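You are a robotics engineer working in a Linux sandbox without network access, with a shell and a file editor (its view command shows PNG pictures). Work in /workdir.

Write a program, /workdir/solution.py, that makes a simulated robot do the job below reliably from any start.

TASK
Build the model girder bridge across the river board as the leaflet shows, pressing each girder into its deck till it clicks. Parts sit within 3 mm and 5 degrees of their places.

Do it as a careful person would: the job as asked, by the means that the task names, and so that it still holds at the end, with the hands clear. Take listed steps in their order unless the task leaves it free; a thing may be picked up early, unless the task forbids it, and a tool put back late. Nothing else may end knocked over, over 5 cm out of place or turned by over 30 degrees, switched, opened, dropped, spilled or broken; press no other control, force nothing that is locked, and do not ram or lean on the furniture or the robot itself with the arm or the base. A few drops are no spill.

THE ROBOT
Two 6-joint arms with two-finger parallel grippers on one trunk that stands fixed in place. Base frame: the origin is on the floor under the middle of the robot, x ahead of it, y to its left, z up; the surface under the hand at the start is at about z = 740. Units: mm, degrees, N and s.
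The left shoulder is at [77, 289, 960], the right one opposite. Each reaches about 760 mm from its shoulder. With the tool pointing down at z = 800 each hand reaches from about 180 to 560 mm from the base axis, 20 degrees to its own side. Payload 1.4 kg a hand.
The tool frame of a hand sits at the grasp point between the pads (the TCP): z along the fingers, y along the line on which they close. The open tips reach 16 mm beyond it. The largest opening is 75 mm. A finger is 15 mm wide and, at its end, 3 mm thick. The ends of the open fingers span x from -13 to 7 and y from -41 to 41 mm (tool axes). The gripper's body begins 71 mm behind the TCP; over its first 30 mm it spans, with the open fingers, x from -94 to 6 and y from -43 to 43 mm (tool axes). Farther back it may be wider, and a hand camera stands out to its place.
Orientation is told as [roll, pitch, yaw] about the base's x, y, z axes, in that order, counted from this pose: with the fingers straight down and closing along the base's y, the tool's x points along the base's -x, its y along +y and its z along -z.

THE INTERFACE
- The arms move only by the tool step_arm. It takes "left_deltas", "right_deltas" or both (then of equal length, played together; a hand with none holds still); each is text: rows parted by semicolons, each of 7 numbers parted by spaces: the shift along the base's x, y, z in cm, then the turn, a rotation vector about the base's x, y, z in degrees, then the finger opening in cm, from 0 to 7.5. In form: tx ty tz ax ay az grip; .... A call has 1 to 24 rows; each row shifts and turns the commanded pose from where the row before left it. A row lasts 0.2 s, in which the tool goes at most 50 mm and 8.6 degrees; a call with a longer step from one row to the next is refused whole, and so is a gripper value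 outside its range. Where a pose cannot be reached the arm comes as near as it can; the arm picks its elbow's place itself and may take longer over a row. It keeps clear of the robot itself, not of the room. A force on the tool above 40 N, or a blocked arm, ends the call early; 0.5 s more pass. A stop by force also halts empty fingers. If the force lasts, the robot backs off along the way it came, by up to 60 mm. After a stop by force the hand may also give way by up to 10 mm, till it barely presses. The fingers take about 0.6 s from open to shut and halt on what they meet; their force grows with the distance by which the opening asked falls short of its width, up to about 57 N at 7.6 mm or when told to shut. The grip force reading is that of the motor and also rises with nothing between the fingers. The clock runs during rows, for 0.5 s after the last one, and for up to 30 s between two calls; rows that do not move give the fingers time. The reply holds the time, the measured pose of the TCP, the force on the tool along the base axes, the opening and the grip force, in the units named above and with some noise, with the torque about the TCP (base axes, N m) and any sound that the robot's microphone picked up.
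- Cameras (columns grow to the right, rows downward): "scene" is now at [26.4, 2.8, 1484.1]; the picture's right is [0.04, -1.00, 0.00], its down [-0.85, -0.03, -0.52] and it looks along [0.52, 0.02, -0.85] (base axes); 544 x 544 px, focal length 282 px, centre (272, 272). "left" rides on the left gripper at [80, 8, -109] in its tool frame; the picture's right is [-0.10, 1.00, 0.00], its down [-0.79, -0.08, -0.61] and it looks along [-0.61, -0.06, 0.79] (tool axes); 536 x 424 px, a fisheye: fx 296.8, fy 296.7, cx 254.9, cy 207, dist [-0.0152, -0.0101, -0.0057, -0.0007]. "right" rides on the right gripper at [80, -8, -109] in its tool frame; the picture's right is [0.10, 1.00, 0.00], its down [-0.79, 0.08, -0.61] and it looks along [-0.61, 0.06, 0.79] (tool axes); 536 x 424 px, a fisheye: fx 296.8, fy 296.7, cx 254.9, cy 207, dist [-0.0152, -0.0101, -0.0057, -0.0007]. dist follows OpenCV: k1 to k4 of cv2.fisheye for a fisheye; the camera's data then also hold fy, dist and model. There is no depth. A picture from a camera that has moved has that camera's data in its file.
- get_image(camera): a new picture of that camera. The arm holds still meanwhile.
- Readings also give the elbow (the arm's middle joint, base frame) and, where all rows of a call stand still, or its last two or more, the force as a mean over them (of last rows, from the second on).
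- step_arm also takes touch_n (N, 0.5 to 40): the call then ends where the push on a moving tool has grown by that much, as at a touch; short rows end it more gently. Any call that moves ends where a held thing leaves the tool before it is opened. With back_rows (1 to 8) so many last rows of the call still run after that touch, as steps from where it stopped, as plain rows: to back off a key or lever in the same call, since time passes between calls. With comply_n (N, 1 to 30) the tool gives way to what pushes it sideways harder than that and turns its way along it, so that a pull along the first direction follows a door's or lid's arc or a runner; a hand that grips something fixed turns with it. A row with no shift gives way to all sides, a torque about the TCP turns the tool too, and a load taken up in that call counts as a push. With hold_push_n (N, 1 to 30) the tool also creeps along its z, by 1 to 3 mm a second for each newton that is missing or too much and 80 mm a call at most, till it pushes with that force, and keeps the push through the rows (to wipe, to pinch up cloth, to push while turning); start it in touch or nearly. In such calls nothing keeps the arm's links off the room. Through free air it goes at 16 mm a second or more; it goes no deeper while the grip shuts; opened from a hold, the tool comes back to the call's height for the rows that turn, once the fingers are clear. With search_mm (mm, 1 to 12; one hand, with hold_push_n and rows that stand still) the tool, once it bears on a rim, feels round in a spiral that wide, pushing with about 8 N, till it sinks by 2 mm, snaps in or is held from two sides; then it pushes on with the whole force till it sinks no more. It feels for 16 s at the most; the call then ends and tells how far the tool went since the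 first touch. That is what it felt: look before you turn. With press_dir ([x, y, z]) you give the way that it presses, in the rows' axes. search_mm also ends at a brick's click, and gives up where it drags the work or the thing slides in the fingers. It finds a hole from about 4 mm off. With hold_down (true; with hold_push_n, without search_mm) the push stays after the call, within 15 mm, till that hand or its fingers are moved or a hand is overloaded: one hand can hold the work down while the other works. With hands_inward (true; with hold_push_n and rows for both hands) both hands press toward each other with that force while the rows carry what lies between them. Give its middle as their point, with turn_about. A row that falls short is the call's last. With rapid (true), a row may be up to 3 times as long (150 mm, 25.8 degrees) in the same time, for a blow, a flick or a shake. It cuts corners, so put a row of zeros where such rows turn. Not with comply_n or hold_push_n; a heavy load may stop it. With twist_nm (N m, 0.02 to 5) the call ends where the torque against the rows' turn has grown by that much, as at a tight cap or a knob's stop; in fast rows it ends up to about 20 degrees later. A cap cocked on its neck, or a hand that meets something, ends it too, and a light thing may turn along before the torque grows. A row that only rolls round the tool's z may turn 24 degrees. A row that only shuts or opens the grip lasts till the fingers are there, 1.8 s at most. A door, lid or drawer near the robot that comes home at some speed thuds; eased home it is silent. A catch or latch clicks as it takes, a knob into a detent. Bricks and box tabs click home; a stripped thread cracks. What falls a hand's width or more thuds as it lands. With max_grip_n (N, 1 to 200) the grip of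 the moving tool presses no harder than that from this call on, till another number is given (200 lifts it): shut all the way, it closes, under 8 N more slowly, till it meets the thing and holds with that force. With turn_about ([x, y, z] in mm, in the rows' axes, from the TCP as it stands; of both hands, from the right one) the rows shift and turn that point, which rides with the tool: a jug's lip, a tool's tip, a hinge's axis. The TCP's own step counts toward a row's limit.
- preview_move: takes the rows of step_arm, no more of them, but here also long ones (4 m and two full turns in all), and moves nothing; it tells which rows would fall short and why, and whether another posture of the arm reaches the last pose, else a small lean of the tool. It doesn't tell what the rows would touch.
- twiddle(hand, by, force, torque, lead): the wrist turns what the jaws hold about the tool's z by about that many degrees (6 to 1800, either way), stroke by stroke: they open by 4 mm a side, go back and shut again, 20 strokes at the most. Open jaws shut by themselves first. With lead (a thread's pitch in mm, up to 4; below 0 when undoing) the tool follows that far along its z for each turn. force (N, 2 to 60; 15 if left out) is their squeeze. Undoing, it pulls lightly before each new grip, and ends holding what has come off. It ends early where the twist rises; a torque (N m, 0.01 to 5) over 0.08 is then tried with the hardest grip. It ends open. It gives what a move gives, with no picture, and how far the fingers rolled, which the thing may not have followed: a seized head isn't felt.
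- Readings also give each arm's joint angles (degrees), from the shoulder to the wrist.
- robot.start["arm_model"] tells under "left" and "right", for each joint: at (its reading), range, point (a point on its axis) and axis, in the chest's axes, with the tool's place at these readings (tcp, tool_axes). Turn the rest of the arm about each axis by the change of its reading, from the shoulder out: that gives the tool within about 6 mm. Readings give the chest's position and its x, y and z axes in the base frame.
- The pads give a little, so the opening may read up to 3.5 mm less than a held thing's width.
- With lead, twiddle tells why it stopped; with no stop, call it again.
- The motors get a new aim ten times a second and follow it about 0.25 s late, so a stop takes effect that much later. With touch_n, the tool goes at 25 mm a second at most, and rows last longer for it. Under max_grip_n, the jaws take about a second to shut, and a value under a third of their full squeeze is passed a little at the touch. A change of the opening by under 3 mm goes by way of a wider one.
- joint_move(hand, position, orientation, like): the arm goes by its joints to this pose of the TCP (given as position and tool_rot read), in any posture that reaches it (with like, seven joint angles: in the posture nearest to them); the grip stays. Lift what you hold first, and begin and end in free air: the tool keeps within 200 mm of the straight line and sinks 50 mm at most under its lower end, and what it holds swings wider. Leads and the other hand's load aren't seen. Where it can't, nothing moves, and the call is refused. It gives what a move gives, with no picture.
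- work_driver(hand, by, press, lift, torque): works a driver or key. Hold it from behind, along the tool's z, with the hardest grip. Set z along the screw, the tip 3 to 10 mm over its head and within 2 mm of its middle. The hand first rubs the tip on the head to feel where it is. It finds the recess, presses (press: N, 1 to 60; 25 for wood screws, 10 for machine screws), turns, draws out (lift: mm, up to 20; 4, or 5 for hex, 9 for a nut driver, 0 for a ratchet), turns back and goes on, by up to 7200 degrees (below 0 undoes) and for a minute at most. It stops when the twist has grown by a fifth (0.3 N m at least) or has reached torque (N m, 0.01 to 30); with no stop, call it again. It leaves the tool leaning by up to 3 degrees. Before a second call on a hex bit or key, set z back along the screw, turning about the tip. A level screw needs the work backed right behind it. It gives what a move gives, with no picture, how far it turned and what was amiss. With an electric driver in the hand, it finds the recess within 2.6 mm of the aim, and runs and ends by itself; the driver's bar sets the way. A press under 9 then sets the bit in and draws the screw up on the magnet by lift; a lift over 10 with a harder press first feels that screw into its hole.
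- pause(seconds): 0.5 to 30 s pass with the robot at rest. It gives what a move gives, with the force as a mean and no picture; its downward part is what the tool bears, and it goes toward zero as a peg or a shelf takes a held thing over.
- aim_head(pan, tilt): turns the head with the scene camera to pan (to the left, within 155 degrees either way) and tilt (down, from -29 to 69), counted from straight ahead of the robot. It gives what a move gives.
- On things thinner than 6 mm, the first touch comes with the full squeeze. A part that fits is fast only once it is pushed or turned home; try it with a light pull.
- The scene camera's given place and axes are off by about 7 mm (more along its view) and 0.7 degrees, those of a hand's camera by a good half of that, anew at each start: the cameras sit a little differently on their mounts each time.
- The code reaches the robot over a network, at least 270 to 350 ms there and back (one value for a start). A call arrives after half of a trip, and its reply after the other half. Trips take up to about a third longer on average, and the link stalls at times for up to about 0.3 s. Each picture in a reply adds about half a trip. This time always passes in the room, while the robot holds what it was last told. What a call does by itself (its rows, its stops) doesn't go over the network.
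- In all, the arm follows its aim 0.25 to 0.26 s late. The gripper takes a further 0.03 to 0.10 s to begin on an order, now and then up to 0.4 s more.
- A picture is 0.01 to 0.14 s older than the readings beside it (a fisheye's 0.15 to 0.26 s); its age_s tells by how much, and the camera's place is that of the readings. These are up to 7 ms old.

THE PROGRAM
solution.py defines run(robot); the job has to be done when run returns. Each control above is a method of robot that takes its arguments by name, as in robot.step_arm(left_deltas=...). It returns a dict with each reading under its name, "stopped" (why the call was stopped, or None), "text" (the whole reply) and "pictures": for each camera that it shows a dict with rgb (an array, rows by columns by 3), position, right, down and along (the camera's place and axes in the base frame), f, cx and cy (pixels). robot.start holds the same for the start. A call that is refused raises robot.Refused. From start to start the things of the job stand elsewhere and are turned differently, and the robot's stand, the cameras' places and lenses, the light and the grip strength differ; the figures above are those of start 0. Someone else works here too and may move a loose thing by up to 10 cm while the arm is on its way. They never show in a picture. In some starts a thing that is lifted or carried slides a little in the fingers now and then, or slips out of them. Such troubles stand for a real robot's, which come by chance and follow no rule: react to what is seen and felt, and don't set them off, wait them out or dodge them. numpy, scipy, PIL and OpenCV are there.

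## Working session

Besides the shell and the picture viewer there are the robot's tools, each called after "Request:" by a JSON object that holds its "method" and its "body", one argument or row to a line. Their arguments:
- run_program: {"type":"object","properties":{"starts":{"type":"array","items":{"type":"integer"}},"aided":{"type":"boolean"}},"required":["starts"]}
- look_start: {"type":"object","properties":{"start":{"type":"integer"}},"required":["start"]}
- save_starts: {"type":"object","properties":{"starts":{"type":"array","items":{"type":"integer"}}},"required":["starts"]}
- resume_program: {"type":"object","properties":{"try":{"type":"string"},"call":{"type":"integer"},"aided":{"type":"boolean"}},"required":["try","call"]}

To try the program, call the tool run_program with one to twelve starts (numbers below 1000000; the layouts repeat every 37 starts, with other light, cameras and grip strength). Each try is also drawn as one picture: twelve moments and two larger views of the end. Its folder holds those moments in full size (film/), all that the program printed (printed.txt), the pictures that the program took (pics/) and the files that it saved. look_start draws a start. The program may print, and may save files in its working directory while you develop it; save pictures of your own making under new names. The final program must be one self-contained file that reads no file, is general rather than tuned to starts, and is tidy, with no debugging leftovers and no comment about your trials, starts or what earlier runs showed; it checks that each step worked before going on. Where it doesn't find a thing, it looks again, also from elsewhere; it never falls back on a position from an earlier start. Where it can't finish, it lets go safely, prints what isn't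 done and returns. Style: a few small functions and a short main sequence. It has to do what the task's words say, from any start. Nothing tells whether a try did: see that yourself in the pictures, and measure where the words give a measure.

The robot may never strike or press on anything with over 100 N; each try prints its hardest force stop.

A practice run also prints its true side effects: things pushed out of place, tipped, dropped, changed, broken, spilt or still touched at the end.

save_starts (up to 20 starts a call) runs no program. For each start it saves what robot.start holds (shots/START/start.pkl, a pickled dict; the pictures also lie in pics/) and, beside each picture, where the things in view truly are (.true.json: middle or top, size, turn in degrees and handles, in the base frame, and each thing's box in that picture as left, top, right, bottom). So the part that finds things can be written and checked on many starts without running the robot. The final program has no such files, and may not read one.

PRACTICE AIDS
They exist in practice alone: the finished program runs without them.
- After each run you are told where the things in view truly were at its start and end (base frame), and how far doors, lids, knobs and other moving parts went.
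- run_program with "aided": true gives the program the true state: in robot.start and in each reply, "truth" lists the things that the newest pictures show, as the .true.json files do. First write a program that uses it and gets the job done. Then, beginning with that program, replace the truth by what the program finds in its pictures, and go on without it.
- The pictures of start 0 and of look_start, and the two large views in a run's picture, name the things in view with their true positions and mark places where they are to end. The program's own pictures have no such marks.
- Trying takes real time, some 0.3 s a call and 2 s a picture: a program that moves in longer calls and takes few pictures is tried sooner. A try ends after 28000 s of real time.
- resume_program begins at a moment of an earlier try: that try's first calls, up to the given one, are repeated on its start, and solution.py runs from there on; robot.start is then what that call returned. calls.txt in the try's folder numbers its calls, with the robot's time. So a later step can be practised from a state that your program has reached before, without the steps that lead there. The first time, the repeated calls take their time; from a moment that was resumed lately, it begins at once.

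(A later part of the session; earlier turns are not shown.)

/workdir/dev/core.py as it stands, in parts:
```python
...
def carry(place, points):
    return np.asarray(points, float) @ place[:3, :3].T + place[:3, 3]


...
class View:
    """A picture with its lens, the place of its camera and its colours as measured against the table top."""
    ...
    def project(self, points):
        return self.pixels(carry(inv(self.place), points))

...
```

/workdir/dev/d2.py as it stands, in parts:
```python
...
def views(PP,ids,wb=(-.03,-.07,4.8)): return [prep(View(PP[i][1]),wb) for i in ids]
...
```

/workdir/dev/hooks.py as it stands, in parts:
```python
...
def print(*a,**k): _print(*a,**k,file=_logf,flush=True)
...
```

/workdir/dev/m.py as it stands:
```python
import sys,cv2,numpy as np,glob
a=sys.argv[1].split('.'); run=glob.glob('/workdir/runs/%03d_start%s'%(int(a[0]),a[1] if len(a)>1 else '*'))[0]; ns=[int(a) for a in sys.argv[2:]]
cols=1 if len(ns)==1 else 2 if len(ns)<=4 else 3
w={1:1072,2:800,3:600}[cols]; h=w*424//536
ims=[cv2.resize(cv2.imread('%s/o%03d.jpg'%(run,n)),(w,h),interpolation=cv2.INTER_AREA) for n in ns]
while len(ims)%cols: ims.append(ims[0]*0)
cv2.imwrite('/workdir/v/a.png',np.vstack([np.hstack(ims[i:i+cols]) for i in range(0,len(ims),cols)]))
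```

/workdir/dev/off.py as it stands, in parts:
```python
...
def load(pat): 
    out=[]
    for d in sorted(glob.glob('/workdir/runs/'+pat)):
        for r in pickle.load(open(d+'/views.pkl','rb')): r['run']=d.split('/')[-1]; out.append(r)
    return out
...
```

```bash
cd /workdir && python dev/m.py 20.0 85 87 89 94 98 103;  python - <<'E'
import pickle
V=pickle.load(open('runs/020_start0/views.pkl','rb'))
for v in V:
    if 84<v['no']<110:
        for t in v['truth']:
            if t['name']=='stone abutment' and t['centre'][1]<500: print(v['no'],{k:t[k] for k in t if k not in('name','box')},v['width'])
E
awk '/route rest/{n++} n==1' runs/020_start0/log.txt | head -32 | cut -c1-200
```

```text
85 {'centre': [322.0, 351.0, 797.0], 'size': [40.0, 76.0, 66.0], 'yaw': -149.0, 'tilt': 1, 'foot_top_z': [763.0, 830.0]} 38.6
87 {'centre': [527.0, 110.0, 817.0], 'size': [40.0, 76.0, 66.0], 'yaw': -62.0, 'tilt': 1, 'foot_top_z': [783.0, 851.0]} 38.6
89 {'centre': [529.0, 112.0, 802.0], 'size': [40.0, 76.0, 66.0], 'yaw': -61.0, 'tilt': 1, 'foot_top_z': [769.0, 836.0]} 38.6
94 {'centre': [531.0, 111.0, 793.0], 'size': [40.0, 76.0, 66.0], 'yaw': -60.0, 'tilt': 0, 'foot_top_z': [760.0, 826.0]} 38.6
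98 {'centre': [501.0, 105.0, 835.0], 'size': [40.0, 76.0, 66.0], 'yaw': -59.0, 'tilt': 3, 'foot_top_z': [800.0, 869.0]} 54.6
103 {'centre': [454.0, 135.0, 902.0], 'size': [40.0, 76.0, 66.0], 'yaw': -111.0, 'tilt': 14, 'foot_top_z': [860.0, 944.0]} 70.3
105 {'centre': [449.0, 222.0, 903.0], 'size': [40.0, 76.0, 66.0], 'yaw': -101.0, 'tilt': 13, 'foot_top_z': [861.0, 945.0]} 70.3
107 {'centre': [390.0, 126.0, 915.0], 'size': [40.0, 76.0, 66.0], 'yaw': -117.0, 'tilt': 23, 'foot_top_z': [869.0, 961.0]} 70.3
109 {'centre': [397.0, -42.0, 20.0], 'size': [40.0, 76.0, 66.0], 'yaw': 160.0, 'tilt': 89, 'foot_top_z': [-1.0, 40.0]} 70.3
  route rest 10.09375464288694
  swing left 86 at [531.6 111 832.8] miss [1.1 0.3 -0.1 0 -0.9 0.8] q [-27 47 -17 42 26 -50]
  #87 abutment ok 0.60/38 0.60/38 0.60/38 d[-0.1 -0.1 0 -0.1 0.1 0] err[7.6 3 1.2 0]
  #87 river board ok 0.81/258 0.80/257 0.80/257 0.49/43 0.16/-118 0.81/258 0.81/258 0.81/258 0.80/257 d[1.7 2.3 0.9 0.2 -0.1 0.2] err[6 1.1 0.7 -0.2]
  #87 river board ok 0.81/271 0.81/272 0.80/270 d[0 0 0 0 0 0] err[6 1.1 0.7 -0.2]
  #89 abutment ok 0.59/36 0.59/36 0.59/36 d[-0.1 0 0 0 0.1 0] err[6.3 1.7 0.7 -0.3]
  #89 river board ok 0.79/264 0.80/267 0.80/267 d[0.2 0.4 0.1 0.2 0 0.2] err[6.1 1 0.7 -0.1]
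  move left 90 calls 1 miss [-0.2 -0.4 -0.4 0.1 0.1 0.1]
  move left 91 calls 1 miss [0.3 0.1 -0.3 0.1 0.1 0.2]
  move left 92 calls 1 miss [-0.7 0.6 1 0.2 -0.1 -0.4]
   hover [0.6 -0.8 0.5 -0.2 0.1 0.4]
  #94 abutment ok 0.52/24 0.54/26 0.54/26 d[-0.1 -0.1 0.1 -0.1 0.1 0] err[6.8 2.6 -0.3 -0.8]
  #94 river board ok 0.81/277 0.81/277 0.81/277 d[0.4 1.1 -0.5 -0.1 0 0] err[6.1 1.2 0.7 -0.3]
   down [1.9 -1 0.3 -0.1 -0.8 0.3] [0 0.6 -0.5 0.6 -0.4 0.3] [0.7 0 5.7]
  #98 river board ok 0.57/139 0.58/144 0.58/143 d[0.7 -0.5 1.6 -0.1 -0.2 0] err[6.1 1.1 0.7 -0.2]
  #98 abutment NO 0.12/-29 0.13/-26 0.23/-10 d[0 0 0 0 0 0] err
Trying again: the abutment is not where it was.
== install abutment [0 182.6 20] call 101 t 228.4 cpu 47
  swing left 102 at [452.3 121.3 916.1] miss [0 -2.9 -2.1 0 0.2 -1] q [-25 27 -5 48 2 -1]
  #103 river board ok 0.77/397 0.77/397 0.77/397 d[1.4 1.6 0.5 -0.1 0 0.3] err[6.1 1.2 0.7 -0.3]
  #103 abutment NO 0.17/-32 0.22/-31 0.12/-48 0.09/-50 0.10/-44 0.10/-42 d[0 0 0 0 0 0] err
  swing left 104 at [448 207.7 916.1] miss [-1.9 -0.7 -2.2 0 0.2 -0.1] q [-14 20 5 45 2 -1]
  #105 river board ok 0.48/80 0.48/80 0.48/80 d[-0.4 -0.5 -1.2 0 0.1 -0.1] err[6.2 1.2 0.7 -0.3]
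  #105 abutment NO 0.22/-25 0.22/-25 0.25/-28 0.12/-43 0.10/-46 0.19/-31 d[0 0 0 0 0 0] err
  swing left 106 at [387 114.7 930.5] miss [-1.2 0.8 0.5 0.3 0.5 0.3] q [-31 24 -4 59 1 -1]
  #107 river board ok 0.68/219 0.69/221 0.69/220 d[-1 0.7 -0.3 0 0.1 0.2] err[6.1 1.2 0.7 -0.2]
  #107 abutment NO 0.30/-10 0.25/-14 0.13/-28 0.38/-2 0.32/-8 0.33/-6 d[0 0 0 0 0 0] err
   TEXT 108 ['heard: thud, thud, thud']
  swing left 108 at [519.9 124.9 896.6] miss [0.9 0.7 0.6 -0.2 -0.7 0.1] q [-22 33 -7 35 2 -1]
  #109 river board ok 0.77/379 0.78/379 0.77/379 d[2.3 2.7 0.5 0.2 -0.2 0.3] err[6.2 1.3 0.7 -0.2]
  #109 abutment NO 0.26/-16 0.27/-13 0.27/-14 0.22/-21 0.17/-29 0.24/-20 d[0 0 0 0 0 0] err
  swing left 110 at [383 204.7 930.5] miss [-0.6 -1 -1.8 0 0.8 -0.1] q [-17 15 8 57 2 -1]
```

View /workdir/v/a.png

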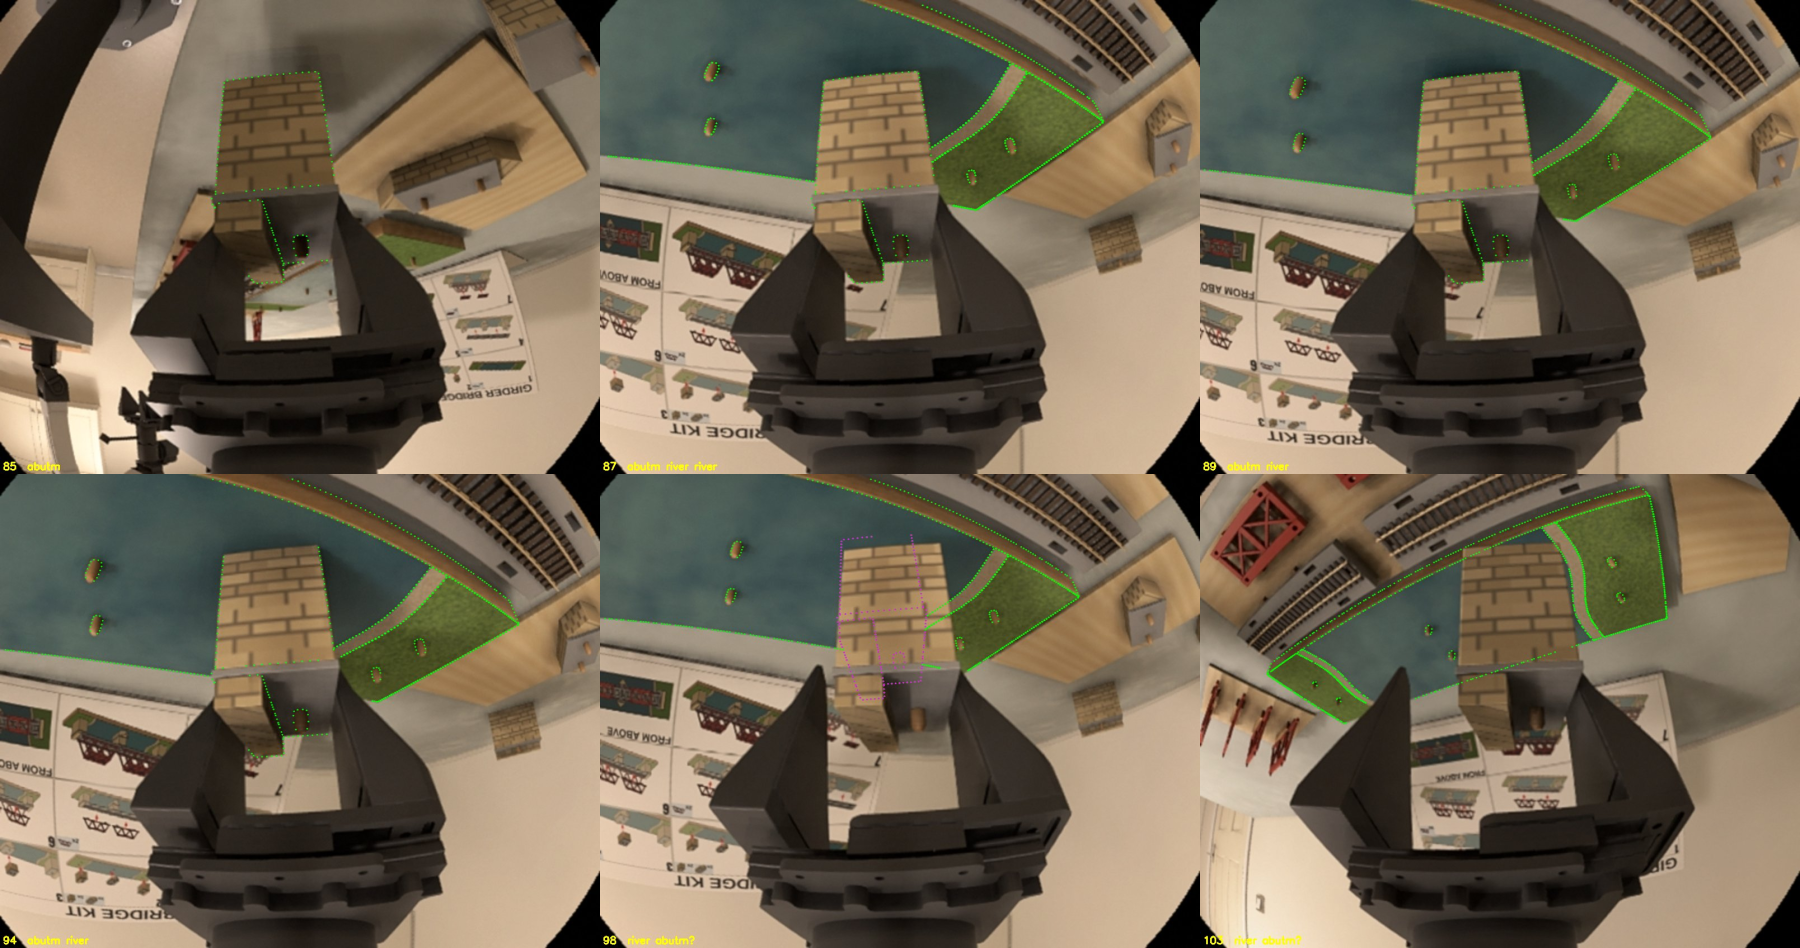

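```bash
cd /workdir && python - <<'E'
import pickle,cv2,numpy as np
V={v['no']:v for v in pickle.load(open('runs/020_start0/views.pkl','rb'))}
ims=[]
for n in (85,94,98,103,105,107):
    im=V[n]['picture']['rgb'][120:280,180:380].astype(float); im=np.clip(255*(im/255)**.55,0,255).astype('u1')
    ims.append(cv2.resize(im,None,fx=3,fy=3,interpolation=cv2.INTER_CUBIC)[...,::-1])
cv2.imwrite('v/a.png',np.vstack([np.hstack(ims[:3]),np.hstack(ims[3:])]))
E
```

```text
(no output)
```

View /workdir/v/a.png

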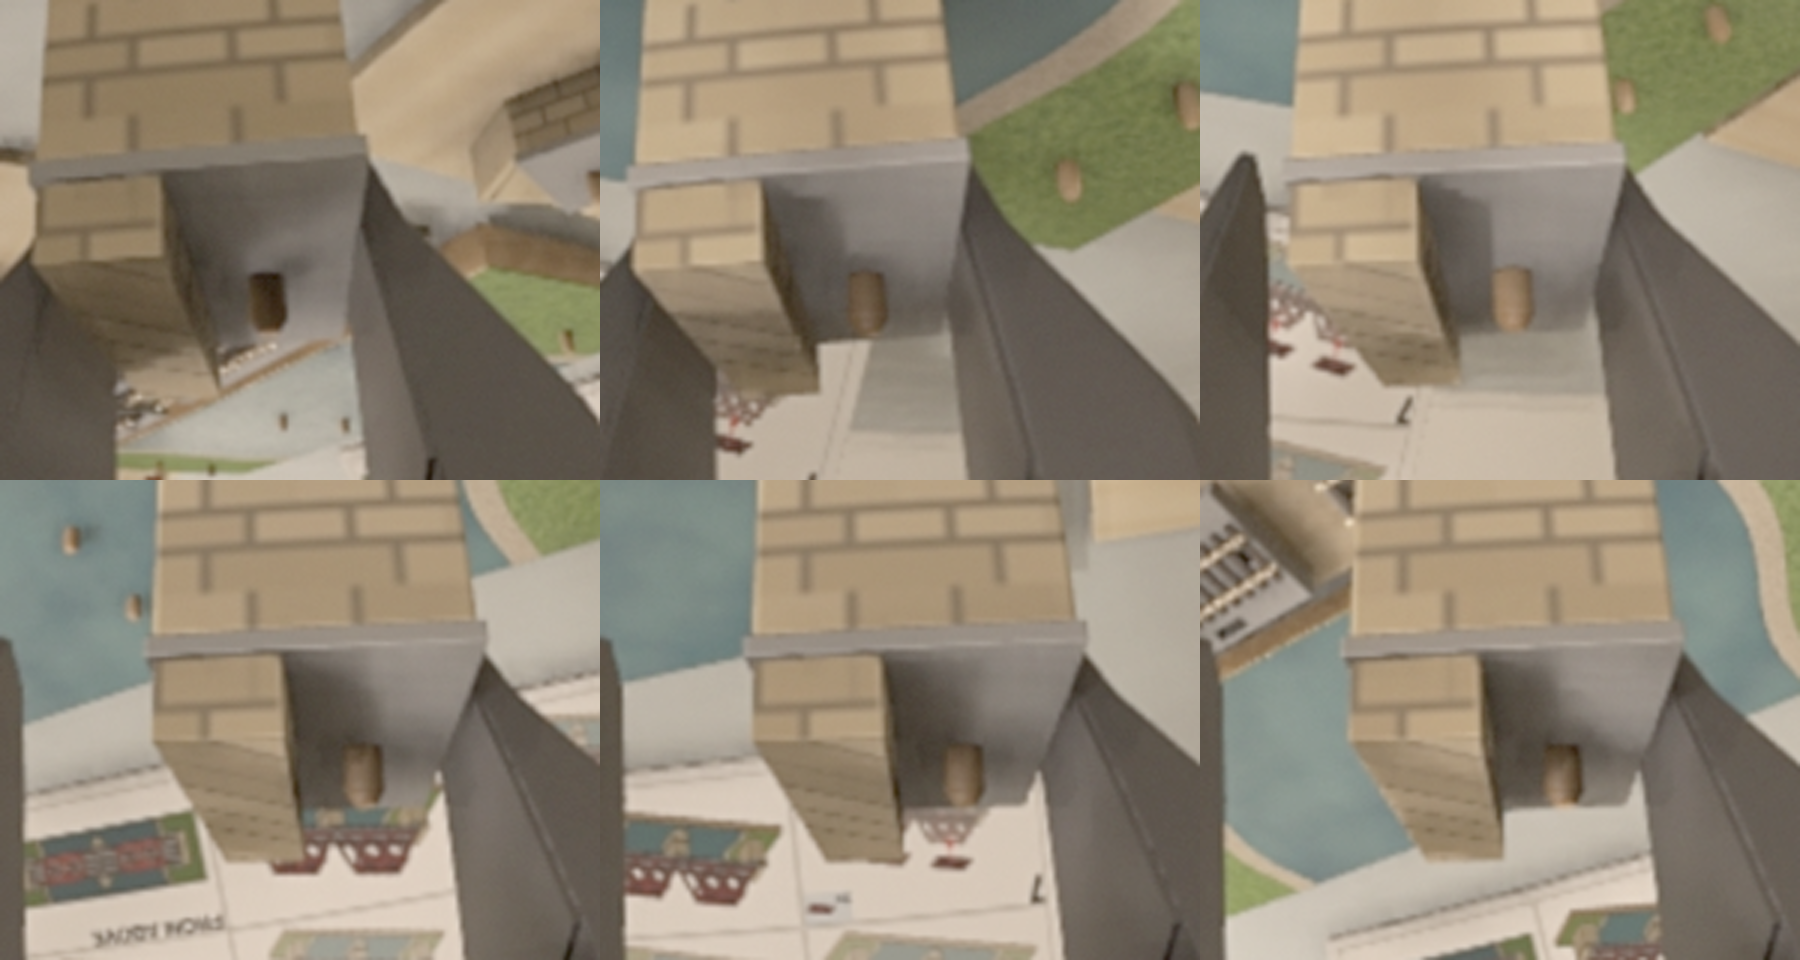

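```bash
cd /workdir/dev
timeout 560 python tp.py
```

```text
 0 river [565.  21.] yaw  -1 gap  21 | 565:3 550:2
 1 river [635.  35.] yaw   6 gap  23 | 635:XdDb 590:XD 570:XD 550:4
 2 river [472. 133.] yaw   3 gap  21 | 472:2
 3 river [579. -77.] yaw  -2 gap  32 | 579:10 570:5 550:3
 4 river [452. -23.] yaw   1 gap  53 | 452:1
 5 river [594. -20.] yaw  -2 gap  47 | 594:10 590:9 570:2 550:2
 6 river [570.  80.] yaw   0 gap  30 | 570:9 570:9 550:5
 7 river [579.  24.] yaw   1 gap  35 | 579:2 570:2 550:2
 8 river [597.  74.] yaw   3 gap  46 | 597:XD 590:XD 570:3 550:2
 9 river [647. -81.] yaw  -3 gap  46 | 647:XdDB 590:10 570:4 550:2
10 river [589.  32.] yaw  -4 gap  28 | 589:9 570:9 550:8
11 river [594.  17.] yaw  -1 gap  -1 | 594:10 590:10 570:4 550:2
12 river [498. 137.] yaw   4 gap  44 | 498:2
13 river [501. -14.] yaw   0 gap  61 | 501:2
14 river [583. -14.] yaw  -4 gap  23 | 583:8 570:8 550:3
15 river [483.  79.] yaw   4 gap  29 | 483:1
16 river [584. -23.] yaw  -1 gap  40 | 584:3 570:2 550:2
17 river [591. -12.] yaw   0 gap  54 | 591:10 590:9 570:2 550:2
18 river [488. -24.] yaw   0 gap  30 | 488:2
19 river [589. -78.] yaw   0 gap  53 | 589:12 570:9 550:5
20 river [587.  40.] yaw   2 gap  40 | 587:14 570:2 550:2
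21 river [638.  34.] yaw  -1 gap  -1 | 638:XdDb 590:10 570:6 550:3
22 river [530.  75.] yaw   1 gap  39 | 530:2
23 river [482. -33.] yaw   1 gap  38 | 482:1
24 river [626.  29.] yaw  -1 gap  32 | 626:XdD 590:10 570:5 550:3
25 river [581.  78.] yaw  -2 gap  34 | 581:Xd 570:9 550:9
26 river [584. 139.] yaw   1 gap  33 | 584:Xdb 570:Xb 550:9
27 river [570. -72.] yaw  -1 gap  -1 | 570:8 570:8 550:3
28 river [570. 130.] yaw   0 gap  30 | 570:10 570:10 550:9
29 river [600.  -6.] yaw   0 gap  60 | 600:XD 590:7 570:2 550:2
30 river [551. -30.] yaw   0 gap  61 | 551:2 550:2
31 river [589.  78.] yaw  -8 gap  20 | 589:Xd 570:9 550:9
32 river [600. -66.] yaw   3 gap  49 | 600:XD 590:XD 570:9 550:9
33 river [564. -19.] yaw  -1 gap  20 | 564:2 550:2
34 river [604.  79.] yaw   3 gap  31 | 604:XDb 590:XD 570:4 550:2
35 river [594. -20.] yaw  -2 gap  36 | 594:10 590:9 570:2 550:2
36 river [531. 134.] yaw  -1 gap  -1 | 531:9
```

```bash
cd /workdir && python - <<'E'
import pickle,cv2,numpy as np,glob,sys
sys.path.insert(0,'dev')
from core import *
class C:
    tint=np.zeros(2); parent=None
    def __init__(s,v): s.v=v; s.local=v['local']
    def pose(s): return s.v['place']
best=[]
for run in ['020_start4','020_start0','017_start18']:
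  for v in pickle.load(open(f'runs/{run}/views.pkl','rb')):
    if v['arm'] is None: continue
    for name,P in v.get('bodies',[]):
        if name!='girder' or P[2,3]>760: continue
        for y in (-55,55):
            p=carry(P,(0,y,4)); e=carry(inv(P),v['place'][:3,3])-(0,y,4); c=carry(inv(v['place']),p)
            if c[2]>.75*norm(c) and c[1]<.2*norm(c): best.append((abs(e[0])/norm(e)**2,run,v['no'],p,v))
best.sort(key=lambda b:-b[0]); ims=[]
for s,run,no,p,v in best[:12]:
    u,w=View(v['picture'],C(v)).project(p).astype(int); print(run,no,round(s*297,2),u,w)
    im=cv2.getRectSubPix(v['picture']['rgb'],(56,50),(float(u),float(w))); ims.append(cv2.resize(im,None,fx=8,fy=8,interpolation=cv2.INTER_CUBIC)[...,::-1])
cv2.imwrite('v/a.png',np.vstack([np.hstack(ims[i:i+4]) for i in (0,4,8)]))
E
```

```text
017_start18 257 0.86 71 119
017_start18 252 0.79 83 99
020_start4 110 0.77 100 76
017_start18 262 0.71 107 97
020_start0 45 0.68 304 156
020_start0 45 0.68 295 123
020_start4 295 0.65 52 265
020_start4 25 0.65 297 133
020_start4 25 0.64 298 164
020_start0 45 0.63 284 83
020_start4 25 0.61 296 95
020_start4 293 0.6 64 243
```

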